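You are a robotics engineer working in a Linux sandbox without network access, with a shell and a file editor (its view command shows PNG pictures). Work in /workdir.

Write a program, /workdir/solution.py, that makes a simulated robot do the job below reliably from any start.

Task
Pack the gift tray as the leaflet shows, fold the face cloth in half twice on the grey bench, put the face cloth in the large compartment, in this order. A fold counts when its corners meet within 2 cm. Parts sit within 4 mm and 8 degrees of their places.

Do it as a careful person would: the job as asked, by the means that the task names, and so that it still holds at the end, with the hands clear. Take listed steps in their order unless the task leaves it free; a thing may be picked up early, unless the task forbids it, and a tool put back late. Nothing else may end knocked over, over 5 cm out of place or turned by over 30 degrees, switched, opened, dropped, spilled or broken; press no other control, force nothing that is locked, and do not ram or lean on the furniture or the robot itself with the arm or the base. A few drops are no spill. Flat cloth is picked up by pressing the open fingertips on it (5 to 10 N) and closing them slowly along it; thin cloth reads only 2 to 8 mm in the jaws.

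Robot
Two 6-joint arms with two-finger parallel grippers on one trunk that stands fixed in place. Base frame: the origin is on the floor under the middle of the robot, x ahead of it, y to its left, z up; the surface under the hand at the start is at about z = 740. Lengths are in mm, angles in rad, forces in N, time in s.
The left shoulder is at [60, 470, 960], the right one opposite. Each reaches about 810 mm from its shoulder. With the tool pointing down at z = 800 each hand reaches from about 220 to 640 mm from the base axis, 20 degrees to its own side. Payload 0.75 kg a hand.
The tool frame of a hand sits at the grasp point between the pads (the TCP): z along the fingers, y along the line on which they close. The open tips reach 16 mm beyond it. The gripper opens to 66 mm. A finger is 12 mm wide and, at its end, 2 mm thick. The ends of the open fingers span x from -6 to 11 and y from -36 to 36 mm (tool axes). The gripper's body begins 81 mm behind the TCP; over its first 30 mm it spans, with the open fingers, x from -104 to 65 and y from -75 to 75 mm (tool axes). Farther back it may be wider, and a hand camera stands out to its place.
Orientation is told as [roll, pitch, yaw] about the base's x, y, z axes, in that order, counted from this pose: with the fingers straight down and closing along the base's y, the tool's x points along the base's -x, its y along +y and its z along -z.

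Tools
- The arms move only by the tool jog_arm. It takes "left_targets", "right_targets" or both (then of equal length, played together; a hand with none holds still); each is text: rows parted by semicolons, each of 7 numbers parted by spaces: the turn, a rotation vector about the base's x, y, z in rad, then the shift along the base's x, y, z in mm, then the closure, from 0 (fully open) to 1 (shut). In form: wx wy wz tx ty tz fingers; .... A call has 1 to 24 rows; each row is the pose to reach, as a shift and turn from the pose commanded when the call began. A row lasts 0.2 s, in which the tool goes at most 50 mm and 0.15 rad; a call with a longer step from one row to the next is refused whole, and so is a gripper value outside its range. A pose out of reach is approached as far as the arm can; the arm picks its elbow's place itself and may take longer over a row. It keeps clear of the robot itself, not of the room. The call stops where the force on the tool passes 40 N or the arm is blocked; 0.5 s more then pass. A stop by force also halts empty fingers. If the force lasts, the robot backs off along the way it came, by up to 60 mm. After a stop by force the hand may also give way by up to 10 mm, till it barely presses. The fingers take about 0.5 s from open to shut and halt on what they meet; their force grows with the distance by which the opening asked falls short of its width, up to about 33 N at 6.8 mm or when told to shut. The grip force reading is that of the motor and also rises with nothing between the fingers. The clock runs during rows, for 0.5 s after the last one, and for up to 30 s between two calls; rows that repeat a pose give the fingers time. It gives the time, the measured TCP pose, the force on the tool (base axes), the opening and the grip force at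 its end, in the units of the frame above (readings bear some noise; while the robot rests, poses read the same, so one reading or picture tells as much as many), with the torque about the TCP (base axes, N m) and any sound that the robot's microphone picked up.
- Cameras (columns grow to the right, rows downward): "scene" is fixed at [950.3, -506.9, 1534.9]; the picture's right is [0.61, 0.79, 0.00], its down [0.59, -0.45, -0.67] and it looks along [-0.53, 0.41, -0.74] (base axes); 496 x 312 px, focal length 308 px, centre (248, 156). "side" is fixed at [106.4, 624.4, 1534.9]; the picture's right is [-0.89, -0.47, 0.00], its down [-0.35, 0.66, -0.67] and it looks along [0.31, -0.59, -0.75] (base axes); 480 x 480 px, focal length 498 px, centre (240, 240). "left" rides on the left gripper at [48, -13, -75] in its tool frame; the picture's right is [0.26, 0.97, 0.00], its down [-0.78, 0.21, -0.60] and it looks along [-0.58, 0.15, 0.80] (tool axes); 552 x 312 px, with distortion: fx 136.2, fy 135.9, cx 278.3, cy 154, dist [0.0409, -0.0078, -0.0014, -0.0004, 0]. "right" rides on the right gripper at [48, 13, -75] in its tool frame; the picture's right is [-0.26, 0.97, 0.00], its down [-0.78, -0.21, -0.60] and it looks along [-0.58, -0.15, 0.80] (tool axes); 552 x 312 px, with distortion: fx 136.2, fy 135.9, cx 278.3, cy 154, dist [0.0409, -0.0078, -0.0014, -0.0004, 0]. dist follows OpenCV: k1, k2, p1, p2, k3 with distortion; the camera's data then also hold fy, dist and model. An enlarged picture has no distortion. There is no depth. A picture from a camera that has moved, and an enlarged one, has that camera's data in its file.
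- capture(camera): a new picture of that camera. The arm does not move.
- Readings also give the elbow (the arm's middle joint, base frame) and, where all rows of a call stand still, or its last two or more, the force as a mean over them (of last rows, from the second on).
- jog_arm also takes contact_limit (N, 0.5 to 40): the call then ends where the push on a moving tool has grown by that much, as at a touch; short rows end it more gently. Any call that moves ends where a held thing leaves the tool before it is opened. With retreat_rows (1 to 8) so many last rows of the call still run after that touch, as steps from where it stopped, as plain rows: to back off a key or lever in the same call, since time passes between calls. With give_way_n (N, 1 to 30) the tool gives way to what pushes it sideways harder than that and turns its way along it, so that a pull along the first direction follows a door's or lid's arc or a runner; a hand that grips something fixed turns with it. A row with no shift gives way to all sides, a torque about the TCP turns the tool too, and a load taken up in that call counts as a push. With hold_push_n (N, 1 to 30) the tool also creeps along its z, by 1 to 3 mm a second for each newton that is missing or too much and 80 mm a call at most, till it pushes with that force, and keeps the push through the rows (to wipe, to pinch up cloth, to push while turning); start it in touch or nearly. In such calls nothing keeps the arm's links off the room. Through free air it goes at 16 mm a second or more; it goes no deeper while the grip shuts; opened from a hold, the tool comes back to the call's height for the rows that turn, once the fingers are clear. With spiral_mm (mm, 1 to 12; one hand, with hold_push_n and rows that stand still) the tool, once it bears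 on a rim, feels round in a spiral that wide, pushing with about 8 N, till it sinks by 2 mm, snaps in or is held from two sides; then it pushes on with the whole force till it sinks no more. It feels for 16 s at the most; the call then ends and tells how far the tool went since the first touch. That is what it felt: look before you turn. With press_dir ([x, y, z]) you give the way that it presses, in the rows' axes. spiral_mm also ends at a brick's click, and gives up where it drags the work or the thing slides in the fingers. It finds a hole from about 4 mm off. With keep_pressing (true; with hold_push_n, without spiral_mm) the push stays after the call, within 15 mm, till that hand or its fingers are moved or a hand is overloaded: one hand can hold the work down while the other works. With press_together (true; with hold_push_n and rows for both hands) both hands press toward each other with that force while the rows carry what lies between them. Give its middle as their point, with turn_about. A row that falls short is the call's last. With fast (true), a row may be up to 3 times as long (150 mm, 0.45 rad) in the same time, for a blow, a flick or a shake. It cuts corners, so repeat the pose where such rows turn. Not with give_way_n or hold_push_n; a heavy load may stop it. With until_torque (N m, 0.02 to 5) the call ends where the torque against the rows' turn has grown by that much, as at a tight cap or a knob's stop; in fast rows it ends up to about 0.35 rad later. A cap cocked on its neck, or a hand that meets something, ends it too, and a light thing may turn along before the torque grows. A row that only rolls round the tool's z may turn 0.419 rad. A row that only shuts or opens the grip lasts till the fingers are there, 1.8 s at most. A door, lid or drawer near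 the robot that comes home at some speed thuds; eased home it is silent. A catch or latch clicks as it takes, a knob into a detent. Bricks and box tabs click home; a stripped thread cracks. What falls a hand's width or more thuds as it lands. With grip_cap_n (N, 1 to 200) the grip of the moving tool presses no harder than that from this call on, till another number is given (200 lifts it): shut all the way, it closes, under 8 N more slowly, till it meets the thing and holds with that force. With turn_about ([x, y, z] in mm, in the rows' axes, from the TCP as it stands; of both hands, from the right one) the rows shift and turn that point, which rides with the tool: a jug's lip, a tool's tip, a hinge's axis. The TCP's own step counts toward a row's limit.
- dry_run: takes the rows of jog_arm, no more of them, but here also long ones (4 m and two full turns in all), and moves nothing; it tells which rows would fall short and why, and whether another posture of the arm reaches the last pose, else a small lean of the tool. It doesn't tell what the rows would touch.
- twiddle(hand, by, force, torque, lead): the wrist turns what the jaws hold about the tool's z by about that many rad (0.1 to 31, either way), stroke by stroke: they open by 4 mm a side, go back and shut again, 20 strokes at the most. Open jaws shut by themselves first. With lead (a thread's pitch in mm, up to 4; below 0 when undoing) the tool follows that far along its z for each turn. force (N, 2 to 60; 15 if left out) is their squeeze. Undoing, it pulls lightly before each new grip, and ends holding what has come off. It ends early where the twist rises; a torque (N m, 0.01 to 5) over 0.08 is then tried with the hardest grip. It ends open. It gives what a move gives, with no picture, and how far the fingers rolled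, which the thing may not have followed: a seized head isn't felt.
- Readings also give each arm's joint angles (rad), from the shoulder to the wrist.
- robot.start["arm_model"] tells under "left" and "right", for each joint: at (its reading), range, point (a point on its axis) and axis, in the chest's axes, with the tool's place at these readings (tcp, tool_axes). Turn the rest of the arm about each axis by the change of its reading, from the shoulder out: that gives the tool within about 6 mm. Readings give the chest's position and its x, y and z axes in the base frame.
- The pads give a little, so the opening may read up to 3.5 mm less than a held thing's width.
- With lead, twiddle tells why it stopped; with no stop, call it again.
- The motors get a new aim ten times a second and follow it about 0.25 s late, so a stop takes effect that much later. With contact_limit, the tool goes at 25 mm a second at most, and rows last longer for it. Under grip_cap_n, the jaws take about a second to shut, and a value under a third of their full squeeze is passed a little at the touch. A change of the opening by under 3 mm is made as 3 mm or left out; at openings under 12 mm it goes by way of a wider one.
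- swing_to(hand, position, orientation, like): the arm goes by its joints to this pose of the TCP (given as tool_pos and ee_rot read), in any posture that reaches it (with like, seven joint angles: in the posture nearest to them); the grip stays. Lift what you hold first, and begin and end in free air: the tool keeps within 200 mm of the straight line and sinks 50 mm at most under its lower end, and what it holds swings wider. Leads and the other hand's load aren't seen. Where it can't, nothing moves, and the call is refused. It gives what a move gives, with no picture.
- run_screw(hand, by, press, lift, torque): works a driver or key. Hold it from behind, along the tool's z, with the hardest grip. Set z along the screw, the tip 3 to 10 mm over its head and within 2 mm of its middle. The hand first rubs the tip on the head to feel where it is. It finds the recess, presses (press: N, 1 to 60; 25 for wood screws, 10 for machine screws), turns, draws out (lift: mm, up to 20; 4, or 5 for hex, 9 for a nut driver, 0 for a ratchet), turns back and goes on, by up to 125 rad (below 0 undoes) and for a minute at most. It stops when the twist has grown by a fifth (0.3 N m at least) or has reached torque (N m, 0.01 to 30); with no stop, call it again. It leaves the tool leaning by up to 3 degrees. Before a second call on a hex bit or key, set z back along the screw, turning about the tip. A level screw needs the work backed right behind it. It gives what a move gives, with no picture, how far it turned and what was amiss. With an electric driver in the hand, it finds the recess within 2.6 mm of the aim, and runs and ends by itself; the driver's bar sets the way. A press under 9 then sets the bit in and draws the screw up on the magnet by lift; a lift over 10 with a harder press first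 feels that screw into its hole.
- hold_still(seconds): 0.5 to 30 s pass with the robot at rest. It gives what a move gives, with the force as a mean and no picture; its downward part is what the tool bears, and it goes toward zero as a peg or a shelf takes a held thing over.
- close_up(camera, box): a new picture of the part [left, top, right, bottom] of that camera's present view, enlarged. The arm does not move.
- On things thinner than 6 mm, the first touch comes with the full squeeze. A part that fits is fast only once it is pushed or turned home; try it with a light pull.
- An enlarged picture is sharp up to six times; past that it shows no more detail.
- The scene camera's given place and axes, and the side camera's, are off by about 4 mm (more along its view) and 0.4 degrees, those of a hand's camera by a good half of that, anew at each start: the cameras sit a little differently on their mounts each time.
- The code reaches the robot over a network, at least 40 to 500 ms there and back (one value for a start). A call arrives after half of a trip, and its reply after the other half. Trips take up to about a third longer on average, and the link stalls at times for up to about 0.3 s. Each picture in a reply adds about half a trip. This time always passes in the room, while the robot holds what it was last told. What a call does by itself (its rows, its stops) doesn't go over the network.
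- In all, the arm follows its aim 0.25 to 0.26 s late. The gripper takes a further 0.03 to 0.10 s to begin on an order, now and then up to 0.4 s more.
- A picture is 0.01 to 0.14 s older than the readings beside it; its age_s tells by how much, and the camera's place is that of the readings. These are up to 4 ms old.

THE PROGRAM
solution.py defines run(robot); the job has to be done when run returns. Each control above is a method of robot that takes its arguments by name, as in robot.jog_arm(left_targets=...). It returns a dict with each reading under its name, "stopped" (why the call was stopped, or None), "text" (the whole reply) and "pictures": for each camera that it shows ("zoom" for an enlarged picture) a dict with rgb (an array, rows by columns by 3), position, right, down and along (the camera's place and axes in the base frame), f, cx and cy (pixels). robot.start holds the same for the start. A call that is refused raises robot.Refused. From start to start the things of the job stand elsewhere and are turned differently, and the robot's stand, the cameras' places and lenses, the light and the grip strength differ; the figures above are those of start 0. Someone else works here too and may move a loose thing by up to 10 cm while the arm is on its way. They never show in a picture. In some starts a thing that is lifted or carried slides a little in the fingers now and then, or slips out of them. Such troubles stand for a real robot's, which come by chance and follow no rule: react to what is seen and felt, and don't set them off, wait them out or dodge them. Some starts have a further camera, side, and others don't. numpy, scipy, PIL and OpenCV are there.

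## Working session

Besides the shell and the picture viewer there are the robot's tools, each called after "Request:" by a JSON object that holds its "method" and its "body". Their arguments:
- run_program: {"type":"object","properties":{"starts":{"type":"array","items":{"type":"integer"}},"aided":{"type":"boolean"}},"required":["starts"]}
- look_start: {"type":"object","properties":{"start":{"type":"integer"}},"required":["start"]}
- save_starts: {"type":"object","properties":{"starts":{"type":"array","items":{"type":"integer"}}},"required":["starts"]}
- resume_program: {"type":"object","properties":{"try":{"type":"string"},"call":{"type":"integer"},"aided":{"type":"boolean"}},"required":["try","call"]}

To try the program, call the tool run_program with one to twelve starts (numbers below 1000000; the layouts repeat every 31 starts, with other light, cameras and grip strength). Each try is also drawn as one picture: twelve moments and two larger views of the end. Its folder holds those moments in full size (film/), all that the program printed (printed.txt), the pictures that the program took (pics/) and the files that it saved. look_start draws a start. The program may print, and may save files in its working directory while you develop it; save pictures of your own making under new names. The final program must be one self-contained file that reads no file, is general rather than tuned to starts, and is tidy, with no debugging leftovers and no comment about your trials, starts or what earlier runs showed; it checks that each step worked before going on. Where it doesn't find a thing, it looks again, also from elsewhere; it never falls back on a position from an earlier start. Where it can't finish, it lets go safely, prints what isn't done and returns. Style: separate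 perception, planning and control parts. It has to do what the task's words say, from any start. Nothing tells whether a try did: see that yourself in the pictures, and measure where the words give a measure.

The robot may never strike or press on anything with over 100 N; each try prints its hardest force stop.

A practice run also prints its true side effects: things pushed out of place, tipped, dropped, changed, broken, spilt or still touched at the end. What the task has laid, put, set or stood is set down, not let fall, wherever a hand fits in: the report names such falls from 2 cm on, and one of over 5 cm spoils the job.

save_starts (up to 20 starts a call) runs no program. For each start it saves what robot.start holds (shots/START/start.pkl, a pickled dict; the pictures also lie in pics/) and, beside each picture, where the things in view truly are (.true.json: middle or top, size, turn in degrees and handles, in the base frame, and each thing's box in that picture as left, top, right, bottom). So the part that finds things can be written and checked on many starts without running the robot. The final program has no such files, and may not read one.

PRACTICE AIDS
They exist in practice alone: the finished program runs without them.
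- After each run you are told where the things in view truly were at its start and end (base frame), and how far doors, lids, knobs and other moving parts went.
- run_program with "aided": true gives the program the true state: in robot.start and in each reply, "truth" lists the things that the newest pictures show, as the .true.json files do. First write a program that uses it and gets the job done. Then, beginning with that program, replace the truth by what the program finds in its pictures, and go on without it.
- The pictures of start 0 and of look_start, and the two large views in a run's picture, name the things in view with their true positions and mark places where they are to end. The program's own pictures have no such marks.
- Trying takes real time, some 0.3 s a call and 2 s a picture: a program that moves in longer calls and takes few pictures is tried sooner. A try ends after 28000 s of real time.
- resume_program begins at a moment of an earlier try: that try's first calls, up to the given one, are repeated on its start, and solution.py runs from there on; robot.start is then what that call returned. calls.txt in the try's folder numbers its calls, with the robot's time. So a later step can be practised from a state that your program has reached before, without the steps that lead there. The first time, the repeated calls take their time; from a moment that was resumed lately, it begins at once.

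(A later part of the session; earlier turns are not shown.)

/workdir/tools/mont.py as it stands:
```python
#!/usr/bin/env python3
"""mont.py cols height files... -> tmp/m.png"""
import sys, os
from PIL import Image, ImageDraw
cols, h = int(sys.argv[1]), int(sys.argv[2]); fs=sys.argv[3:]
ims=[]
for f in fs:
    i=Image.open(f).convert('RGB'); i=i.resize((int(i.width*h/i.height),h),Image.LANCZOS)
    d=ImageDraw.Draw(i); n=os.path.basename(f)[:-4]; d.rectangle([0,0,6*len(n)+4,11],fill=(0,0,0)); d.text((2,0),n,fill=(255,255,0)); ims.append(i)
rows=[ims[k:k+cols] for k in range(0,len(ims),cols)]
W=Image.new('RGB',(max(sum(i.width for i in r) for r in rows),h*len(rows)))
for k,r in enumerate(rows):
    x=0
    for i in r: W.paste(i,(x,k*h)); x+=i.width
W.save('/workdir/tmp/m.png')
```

Request:
{"method": "run_program", "body": {"starts": [1023,1024,1025,1026,1028,1031,1033,1035,1036,1037,1039,1042]}}

```text
start 1023: the program ran to its end; ended at 680 s after 425 calls; force stops 0; side effects: none; picture: runs/065_start1023/film.png
truly, at the start (base frame, mm): soap dish middle [383.0, 130.0, 749.0], turned 165.0 degrees; slatted rack middle [374.0, 367.0, 751.0], turned 25.0 degrees; guest soap middle [594.0, 172.0, 751.0], turned 94.0 degrees; tea light middle [515.0, 264.0, 752.0], turned -93.0 degrees; tea light middle [345.0, 278.0, 752.0], turned 81.0 degrees; face cloth middle [447.0, -53.0, 761.0], its own corners [[482.0, 15.0, 743.0], [397.0, -36.0, 743.0], [407.0, -193.0, 743.0], [554.0, -18.0, 744.0]], 35% lying open; grey bench top [682.0, -52.0, 740.0], turned -90.0 degrees; large compartment top [527.0, -352.0, 744.0], turned -90.0 degrees; gift tray middle [477.0, -352.0, 754.0], turned -90.0 degrees
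truly, at the end (base frame, mm): soap dish middle [382.0, -352.0, 753.0], turned 90.0 degrees; slatted rack middle [382.0, -353.0, 759.0], turned -90.0 degrees; guest soap middle [382.0, -352.0, 782.0], turned 90.0 degrees; tea light middle [382.0, -271.0, 756.0], turned -123.0 degrees; tea light middle [383.0, -432.0, 756.0], turned 47.0 degrees; face cloth middle [529.0, -352.0, 757.0], its own corners [[592.0, -292.0, 747.0], [600.0, -299.0, 767.0], [603.0, -282.0, 758.0], [598.0, -293.0, 752.0]], 27% lying open; grey bench top [682.0, -52.0, 740.0], turned -90.0 degrees; large compartment top [527.0, -352.0, 744.0], turned -90.0 degrees; gift tray middle [477.0, -352.0, 754.0], turned -90.0 degrees

start 1024: the program ran to its end; ended at 1862 s after 1005 calls; force stops 1, the hardest at 40 N; side effects: none; picture: runs/065_start1024/film.png
truly, at the start (base frame, mm): soap dish middle [349.0, 65.0, 749.0], turned -109.0 degrees; slatted rack middle [299.0, 367.0, 751.0], turned 72.0 degrees; guest soap middle [381.0, 183.0, 751.0], turned 92.0 degrees; tea light middle [555.0, 147.0, 752.0], turned 179.0 degrees; tea light middle [391.0, 319.0, 752.0], turned 161.0 degrees; face cloth middle [504.0, -153.0, 761.0], its own corners [[531.0, -80.0, 746.0], [451.0, -139.0, 743.0], [477.0, -294.0, 743.0], [597.0, -98.0, 745.0]], 35% lying open; grey bench top [632.0, -152.0, 740.0], turned -90.0 degrees; large compartment top [477.0, -452.0, 744.0], turned -90.0 degrees; gift tray middle [427.0, -452.0, 754.0], turned -90.0 degrees; gift leaflet middle [772.0, -110.0, 873.0], turned -86.0 degrees
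truly, at the end (base frame, mm): soap dish middle [332.0, -453.0, 753.0], turned -91.0 degrees; slatted rack middle [332.0, -455.0, 759.0], turned -90.0 degrees; guest soap middle [333.0, -455.0, 782.0], turned -90.0 degrees; tea light middle [333.0, -373.0, 756.0], turned 113.0 degrees; tea light middle [331.0, -531.0, 756.0], turned -29.0 degrees; face cloth middle [480.0, -449.0, 759.0], its own corners [[556.0, -401.0, 747.0], [497.0, -397.0, 747.0], [498.0, -396.0, 795.0], [556.0, -380.0, 753.0]], 26% lying open; grey bench top [632.0, -152.0, 740.0], turned -90.0 degrees; large compartment top [475.0, -453.0, 744.0], turned -90.0 degrees; gift tray middle [425.0, -453.0, 754.0], turned -90.0 degrees

start 1025: the program ran to its end; ended at 585 s after 461 calls; force stops 0; side effects: none; picture: runs/065_start1025/film.png
truly, at the start (base frame, mm): soap dish middle [332.0, 244.0, 749.0], turned 38.0 degrees; slatted rack middle [315.0, 426.0, 751.0], turned 102.0 degrees; guest soap middle [497.0, 172.0, 751.0], turned -167.0 degrees; tea light middle [480.0, 304.0, 752.0], turned 33.0 degrees; tea light middle [517.0, 377.0, 752.0], turned 45.0 degrees; face cloth middle [439.0, -68.0, 761.0], its own corners [[454.0, 7.0, 746.0], [382.0, -65.0, 743.0], [433.0, -209.0, 743.0], [532.0, -2.0, 744.0]], 34% lying open; grey bench top [632.0, -52.0, 740.0], turned -90.0 degrees; large compartment top [477.0, -352.0, 744.0], turned -90.0 degrees; gift tray middle [427.0, -352.0, 754.0], turned -90.0 degrees
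truly, at the end (base frame, mm): soap dish middle [334.0, -353.0, 753.0], turned -90.0 degrees; slatted rack middle [334.0, -355.0, 759.0], turned -91.0 degrees; guest soap middle [334.0, -356.0, 782.0], turned 90.0 degrees; tea light middle [334.0, -434.0, 756.0], turned 6.0 degrees; tea light middle [334.0, -274.0, 756.0], turned -11.0 degrees; face cloth middle [476.0, -353.0, 757.0], its own corners [[546.0, -292.0, 748.0], [549.0, -306.0, 767.0], [548.0, -288.0, 767.0], [544.0, -292.0, 755.0]], 26% lying open; grey bench top [632.0, -52.0, 740.0], turned -90.0 degrees; large compartment top [477.0, -353.0, 744.0], turned -90.0 degrees; gift tray middle [427.0, -353.0, 754.0], turned -90.0 degrees

start 1026: the program ran to its end; ended at 586 s after 416 calls; force stops 0; side effects: none; picture: runs/065_start1026/film.png
truly, at the start (base frame, mm): soap dish middle [609.0, 413.0, 749.0], turned 108.0 degrees; slatted rack middle [307.0, 568.0, 751.0], turned 120.0 degrees; guest soap middle [356.0, 379.0, 751.0], turned 60.0 degrees; tea light middle [525.0, 274.0, 752.0], turned 15.0 degrees; tea light middle [358.0, 228.0, 752.0], turned -143.0 degrees; face cloth middle [471.0, 20.0, 760.0], its own corners [[496.0, 93.0, 747.0], [416.0, 32.0, 743.0], [442.0, -121.0, 743.0], [564.0, 78.0, 745.0]], 34% lying open; grey bench top [632.0, 48.0, 740.0], turned -90.0 degrees; large compartment top [477.0, -252.0, 744.0], turned -90.0 degrees; gift tray middle [427.0, -252.0, 754.0], turned -90.0 degrees
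truly, at the end (base frame, mm): soap dish middle [333.0, -249.0, 753.0], turned 89.0 degrees; slatted rack middle [333.0, -250.0, 759.0], turned 89.0 degrees; guest soap middle [332.0, -250.0, 782.0], turned -91.0 degrees; tea light middle [333.0, -172.0, 756.0], turned -46.0 degrees; tea light middle [333.0, -331.0, 756.0], turned -172.0 degrees; face cloth middle [475.0, -255.0, 757.0], its own corners [[537.0, -186.0, 748.0], [541.0, -196.0, 771.0], [537.0, -181.0, 760.0], [532.0, -187.0, 754.0]], 26% lying open; grey bench top [632.0, 48.0, 740.0], turned -90.0 degrees; large compartment top [476.0, -251.0, 744.0], turned -90.0 degrees; gift tray middle [426.0, -251.0, 754.0], turned -90.0 degrees

start 1028: the program ran to its end; ended at 689 s after 460 calls; force stops 0; side effects: none; picture: runs/065_start1028/film.png
truly, at the start (base frame, mm): soap dish middle [408.0, 93.0, 749.0], turned 11.0 degrees; slatted rack middle [353.0, 273.0, 751.0], turned 177.0 degrees; guest soap middle [544.0, 110.0, 751.0], turned -179.0 degrees; tea light middle [293.0, 75.0, 752.0], turned -124.0 degrees; tea light middle [478.0, 345.0, 752.0], turned 126.0 degrees; face cloth middle [427.0, -80.0, 761.0], its own corners [[446.0, -6.0, 745.0], [372.0, -73.0, 743.0], [415.0, -223.0, 743.0], [520.0, -17.0, 744.0]], 35% lying open; grey bench top [632.0, -52.0, 740.0], turned -90.0 degrees; large compartment top [477.0, -352.0, 744.0], turned -90.0 degrees; gift tray middle [427.0, -352.0, 754.0], turned -90.0 degrees
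truly, at the end (base frame, mm): soap dish middle [335.0, -352.0, 753.0], turned -90.0 degrees; slatted rack middle [333.0, -352.0, 759.0], turned 90.0 degrees; guest soap middle [334.0, -352.0, 782.0], turned 90.0 degrees; tea light middle [334.0, -272.0, 756.0], turned -94.0 degrees; tea light middle [334.0, -431.0, 756.0], turned 98.0 degrees; face cloth middle [475.0, -353.0, 757.0], its own corners [[540.0, -289.0, 747.0], [544.0, -296.0, 772.0], [541.0, -284.0, 758.0], [532.0, -283.0, 753.0]], 26% lying open; grey bench top [632.0, -52.0, 740.0], turned -90.0 degrees; large compartment top [477.0, -351.0, 744.0], turned -90.0 degrees; gift tray middle [427.0, -351.0, 754.0], turned -90.0 degrees

start 1031: the program ran to its end; ended at 516 s after 356 calls; force stops 0; side effects: none; picture: runs/065_start1031/film.png
truly, at the start (base frame, mm): soap dish middle [316.0, -28.0, 749.0], turned 107.0 degrees; slatted rack middle [354.0, 198.0, 751.0], turned 121.0 degrees; guest soap middle [535.0, 95.0, 751.0], turned 73.0 degrees; tea light middle [620.0, 286.0, 752.0], turned -39.0 degrees; tea light middle [402.0, 27.0, 752.0], turned 39.0 degrees; face cloth middle [431.0, -125.0, 762.0], its own corners [[456.0, -53.0, 747.0], [377.0, -116.0, 743.0], [407.0, -265.0, 743.0], [523.0, -68.0, 744.0]], 33% lying open; grey bench top [632.0, -102.0, 740.0], turned -90.0 degrees; large compartment top [477.0, -402.0, 744.0], turned -90.0 degrees; gift tray middle [427.0, -402.0, 754.0], turned -90.0 degrees
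truly, at the end (base frame, mm): soap dish middle [332.0, -404.0, 753.0], turned 90.0 degrees; slatted rack middle [331.0, -405.0, 759.0], turned 90.0 degrees; guest soap middle [331.0, -405.0, 782.0], turned 90.0 degrees; tea light middle [333.0, -323.0, 756.0], turned -98.0 degrees; tea light middle [332.0, -483.0, 756.0], turned -111.0 degrees; face cloth middle [476.0, -398.0, 757.0], its own corners [[538.0, -332.0, 748.0], [540.0, -337.0, 768.0], [540.0, -326.0, 760.0], [534.0, -326.0, 755.0]], 26% lying open; grey bench top [632.0, -102.0, 740.0], turned -90.0 degrees; large compartment top [477.0, -402.0, 744.0], turned -90.0 degrees; gift tray middle [427.0, -402.0, 754.0], turned -90.0 degrees

start 1033: the program ran to its end; ended at 780 s after 451 calls; force stops 0; side effects: none; picture: runs/065_start1033/film.png
truly, at the start (base frame, mm): soap dish middle [321.0, 80.0, 749.0], turned -39.0 degrees; slatted rack middle [342.0, 378.0, 751.0], turned 63.0 degrees; guest soap middle [438.0, 294.0, 751.0], turned -176.0 degrees; tea light middle [539.0, 431.0, 752.0], turned 85.0 degrees; tea light middle [344.0, 278.0, 752.0], turned 116.0 degrees; face cloth middle [441.0, -60.0, 762.0], its own corners [[445.0, 18.0, 748.0], [388.0, -65.0, 743.0], [463.0, -201.0, 743.0], [512.0, 20.0, 744.0]], 33% lying open; grey bench top [632.0, -52.0, 740.0], turned -90.0 degrees; large compartment top [477.0, -352.0, 744.0], turned -90.0 degrees; gift tray middle [427.0, -352.0, 754.0], turned -90.0 degrees
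truly, at the end (base frame, mm): soap dish middle [335.0, -352.0, 753.0], turned -90.0 degrees; slatted rack middle [335.0, -351.0, 759.0], turned -90.0 degrees; guest soap middle [335.0, -353.0, 782.0], turned 89.0 degrees; tea light middle [334.0, -274.0, 756.0], turned 26.0 degrees; tea light middle [334.0, -432.0, 756.0], turned 87.0 degrees; face cloth middle [478.0, -351.0, 757.0], its own corners [[550.0, -301.0, 747.0], [542.0, -288.0, 767.0], [550.0, -281.0, 758.0], [547.0, -288.0, 753.0]], 27% lying open; grey bench top [632.0, -52.0, 740.0], turned -90.0 degrees; large compartment top [477.0, -353.0, 744.0], turned -90.0 degrees; gift tray middle [427.0, -353.0, 754.0], turned -90.0 degrees

start 1035: the program ran to its end; ended at 675 s after 390 calls; force stops 0; side effects: none; picture: runs/065_start1035/film.png
truly, at the start (base frame, mm): soap dish middle [387.0, 22.0, 749.0], turned -8.0 degrees; slatted rack middle [424.0, 271.0, 751.0], turned -164.0 degrees; guest soap middle [395.0, 113.0, 751.0], turned 79.0 degrees; tea light middle [575.0, 26.0, 752.0], turned 81.0 degrees; tea light middle [582.0, 264.0, 752.0], turned 93.0 degrees; face cloth middle [522.0, -114.0, 762.0], its own corners [[543.0, -42.0, 748.0], [466.0, -111.0, 743.0], [516.0, -254.0, 743.0], [605.0, -50.0, 746.0]], 33% lying open; grey bench top [682.0, -152.0, 740.0], turned -90.0 degrees; large compartment top [527.0, -452.0, 744.0], turned -90.0 degrees; gift tray middle [477.0, -452.0, 754.0], turned -90.0 degrees
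truly, at the end (base frame, mm): soap dish middle [383.0, -453.0, 753.0], turned 90.0 degrees; slatted rack middle [382.0, -452.0, 759.0], turned 90.0 degrees; guest soap middle [382.0, -454.0, 782.0], turned 90.0 degrees; tea light middle [383.0, -373.0, 756.0], turned 51.0 degrees; tea light middle [383.0, -531.0, 756.0], turned -146.0 degrees; face cloth middle [531.0, -457.0, 757.0], its own corners [[598.0, -401.0, 747.0], [590.0, -394.0, 767.0], [600.0, -390.0, 759.0], [597.0, -385.0, 755.0]], 27% lying open; grey bench top [682.0, -152.0, 740.0], turned -90.0 degrees; large compartment top [527.0, -452.0, 744.0], turned -90.0 degrees; gift tray middle [477.0, -452.0, 754.0], turned -90.0 degrees

start 1036: the program ran to its end; ended at 533 s after 378 calls; force stops 1, the hardest at 40 N; side effects: none; picture: runs/065_start1036/film.png
truly, at the start (base frame, mm): soap dish middle [351.0, 146.0, 749.0], turned -165.0 degrees; slatted rack middle [507.0, 177.0, 751.0], turned 100.0 degrees; guest soap middle [541.0, 319.0, 751.0], turned -126.0 degrees; tea light middle [429.0, 360.0, 752.0], turned -122.0 degrees; tea light middle [338.0, -3.0, 752.0], turned 3.0 degrees; face cloth middle [408.0, -130.0, 760.0], its own corners [[426.0, -57.0, 749.0], [350.0, -125.0, 743.0], [396.0, -271.0, 743.0], [487.0, -63.0, 745.0]], 34% lying open; grey bench top [632.0, -102.0, 740.0], turned -90.0 degrees; large compartment top [477.0, -402.0, 744.0], turned -90.0 degrees
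truly, at the end (base frame, mm): soap dish middle [333.0, -402.0, 753.0], turned 90.0 degrees; slatted rack middle [334.0, -402.0, 759.0], turned 90.0 degrees; guest soap middle [334.0, -402.0, 782.0], turned 90.0 degrees; tea light middle [333.0, -481.0, 756.0], turned 18.0 degrees; tea light middle [334.0, -323.0, 756.0], turned 32.0 degrees; face cloth middle [478.0, -406.0, 757.0], its own corners [[539.0, -341.0, 747.0], [542.0, -344.0, 770.0], [543.0, -332.0, 755.0], [531.0, -337.0, 752.0]], 27% lying open; grey bench top [632.0, -102.0, 740.0], turned -90.0 degrees; large compartment top [477.0, -402.0, 744.0], turned -90.0 degrees; gift tray middle [427.0, -402.0, 754.0], turned -90.0 degrees

start 1037: the program ran to its end; ended at 613 s after 414 calls; force stops 0; side effects: none; picture: runs/065_start1037/film.png
truly, at the start (base frame, mm): soap dish middle [422.0, 76.0, 749.0], turned -70.0 degrees; slatted rack middle [348.0, 407.0, 751.0], turned -141.0 degrees; guest soap middle [584.0, 315.0, 751.0], turned 39.0 degrees; tea light middle [414.0, 229.0, 752.0], turned -108.0 degrees; tea light middle [451.0, 541.0, 752.0], turned 50.0 degrees; face cloth middle [582.0, 4.0, 763.0], its own corners [[588.0, 81.0, 746.0], [537.0, -4.0, 743.0], [613.0, -132.0, 743.0], [651.0, 85.0, 744.0]], 31% lying open; grey bench top [682.0, -2.0, 740.0], turned -90.0 degrees; large compartment top [527.0, -302.0, 744.0], turned -90.0 degrees; gift tray middle [477.0, -302.0, 754.0], turned -90.0 degrees
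truly, at the end (base frame, mm): soap dish middle [384.0, -303.0, 753.0], turned -90.0 degrees; slatted rack middle [384.0, -305.0, 759.0], turned 89.0 degrees; guest soap middle [384.0, -305.0, 782.0], turned 90.0 degrees; tea light middle [384.0, -383.0, 756.0], turned -137.0 degrees; tea light middle [384.0, -224.0, 756.0], turned -9.0 degrees; face cloth middle [532.0, -300.0, 758.0], its own corners [[599.0, -232.0, 748.0], [584.0, -249.0, 770.0], [601.0, -229.0, 761.0], [598.0, -234.0, 755.0]], 27% lying open; grey bench top [682.0, -2.0, 740.0], turned -90.0 degrees; large compartment top [527.0, -302.0, 744.0], turned -90.0 degrees; gift tray middle [477.0, -302.0, 754.0], turned -90.0 degrees

start 1039: the program ran to its end; ended at 32 s after 22 calls; force stops 0; side effects: none; picture: runs/065_start1039/film.png
truly, at the start (base frame, mm): soap dish middle [515.0, 110.0, 749.0], turned -140.0 degrees; slatted rack middle [444.0, 419.0, 751.0], turned -107.0 degrees; guest soap middle [424.0, 260.0, 751.0], turned -41.0 degrees; tea light middle [318.0, 69.0, 752.0], turned -60.0 degrees; tea light middle [341.0, 145.0, 752.0], turned 164.0 degrees; face cloth middle [519.0, -56.0, 761.0], its own corners [[530.0, 21.0, 747.0], [461.0, -53.0, 743.0], [518.0, -198.0, 743.0], [595.0, 16.0, 744.0]], 35% lying open; grey bench top [632.0, -52.0, 740.0], turned -90.0 degrees; large compartment top [477.0, -352.0, 744.0], turned -90.0 degrees; gift tray middle [427.0, -352.0, 754.0], turned -90.0 degrees; gift leaflet middle [776.0, -162.0, 873.0], turned -109.0 degrees
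truly, at the end (base frame, mm): soap dish middle [515.0, 110.0, 749.0], turned -140.0 degrees; slatted rack middle [444.0, 419.0, 751.0], turned -107.0 degrees; guest soap middle [424.0, 260.0, 751.0], turned -41.0 degrees; tea light middle [318.0, 69.0, 752.0], turned -60.0 degrees; tea light middle [341.0, 145.0, 752.0], turned 164.0 degrees; face cloth middle [519.0, -56.0, 761.0], its own corners [[530.0, 21.0, 747.0], [461.0, -53.0, 743.0], [518.0, -198.0, 743.0], [595.0, 16.0, 744.0]], 35% lying open; grey bench top [632.0, -52.0, 740.0], turned -90.0 degrees; large compartment top [477.0, -352.0, 744.0], turned -90.0 degrees; gift tray middle [427.0, -352.0, 754.0], turned -90.0 degrees
Not done: finding the tray; packing the tray; folding the face cloth and laying it in the large compartment; checking the packed parts (the tray was not found).

start 1042: the program ran to its end; ended at 575 s after 419 calls; force stops 0; side effects: none; picture: runs/065_start1042/film.png
truly, at the start (base frame, mm): soap dish middle [316.0, 34.0, 749.0], turned -151.0 degrees; slatted rack middle [325.0, 321.0, 751.0], turned -46.0 degrees; guest soap middle [489.0, 91.0, 751.0], turned -90.0 degrees; tea light middle [367.0, 130.0, 752.0], turned -31.0 degrees; tea light middle [471.0, 227.0, 752.0], turned -129.0 degrees; face cloth middle [503.0, -129.0, 761.0], its own corners [[527.0, -54.0, 744.0], [449.0, -121.0, 743.0], [481.0, -269.0, 743.0], [602.0, -74.0, 745.0]], 34% lying open; grey bench top [632.0, -102.0, 740.0], turned -90.0 degrees; large compartment top [477.0, -402.0, 744.0], turned -90.0 degrees; gift tray middle [427.0, -402.0, 754.0], turned -90.0 degrees
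truly, at the end (base frame, mm): soap dish middle [334.0, -402.0, 753.0], turned -90.0 degrees; slatted rack middle [335.0, -402.0, 759.0], turned -91.0 degrees; guest soap middle [333.0, -403.0, 782.0], turned -90.0 degrees; tea light middle [332.0, -481.0, 756.0], turned 117.0 degrees; tea light middle [335.0, -322.0, 756.0], turned -158.0 degrees; face cloth middle [476.0, -398.0, 757.0], its own corners [[543.0, -336.0, 747.0], [534.0, -337.0, 772.0], [541.0, -326.0, 763.0], [539.0, -326.0, 757.0]], 26% lying open; grey bench top [632.0, -102.0, 740.0], turned -90.0 degrees; large compartment top [477.0, -402.0, 744.0], turned -90.0 degrees; gift tray middle [427.0, -402.0, 754.0], turned -90.0 degrees
```

```bash
cd /workdir; ls runs/065_start1039 runs/065_start1039/pics; cat runs/065_start1039/calls.txt | cut -c1-150; python3 tools/mont.py 4 300 runs/065_start1039/pics/*.png
```

```text
runs/065_start1039:
calls.txt
film
film.png
pics
printed.txt
solution.py

runs/065_start1039/pics:
000_left.json
000_left.png
000_right.json
000_right.png
000_scene.json
000_scene.png
000_side.json
000_side.png
001_zoom.json
001_zoom.png
002_zoom.json
002_zoom.png
005_zoom.json
005_zoom.png
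008_zoom.json
008_zoom.png
010_zoom.json
010_zoom.png
013_zoom.json
013_zoom.png
015_zoom.json
015_zoom.png
018_zoom.json
018_zoom.png
020_zoom.json
020_zoom.png
023_zoom.json
023_zoom.png
025_zoom.json
025_zoom.png
1 0.1 s close_up
2 0.2 s close_up
3 2.0 s jog_arm
4 4.1 s jog_arm
5 4.2 s close_up
6 6.8 s jog_arm
7 6.9 s close_up
8 10.0 s jog_arm
9 10.1 s close_up
10 12.2 s jog_arm
11 12.3 s close_up
12 14.7 s jog_arm
13 14.7 s close_up
14 17.7 s jog_arm
15 17.8 s close_up
16 20.1 s jog_arm
17 20.2 s close_up
18 22.8 s jog_arm
19 22.9 s close_up
20 27.8 s jog_arm
21 27.8 s close_up
22 31.8 s jog_arm
```

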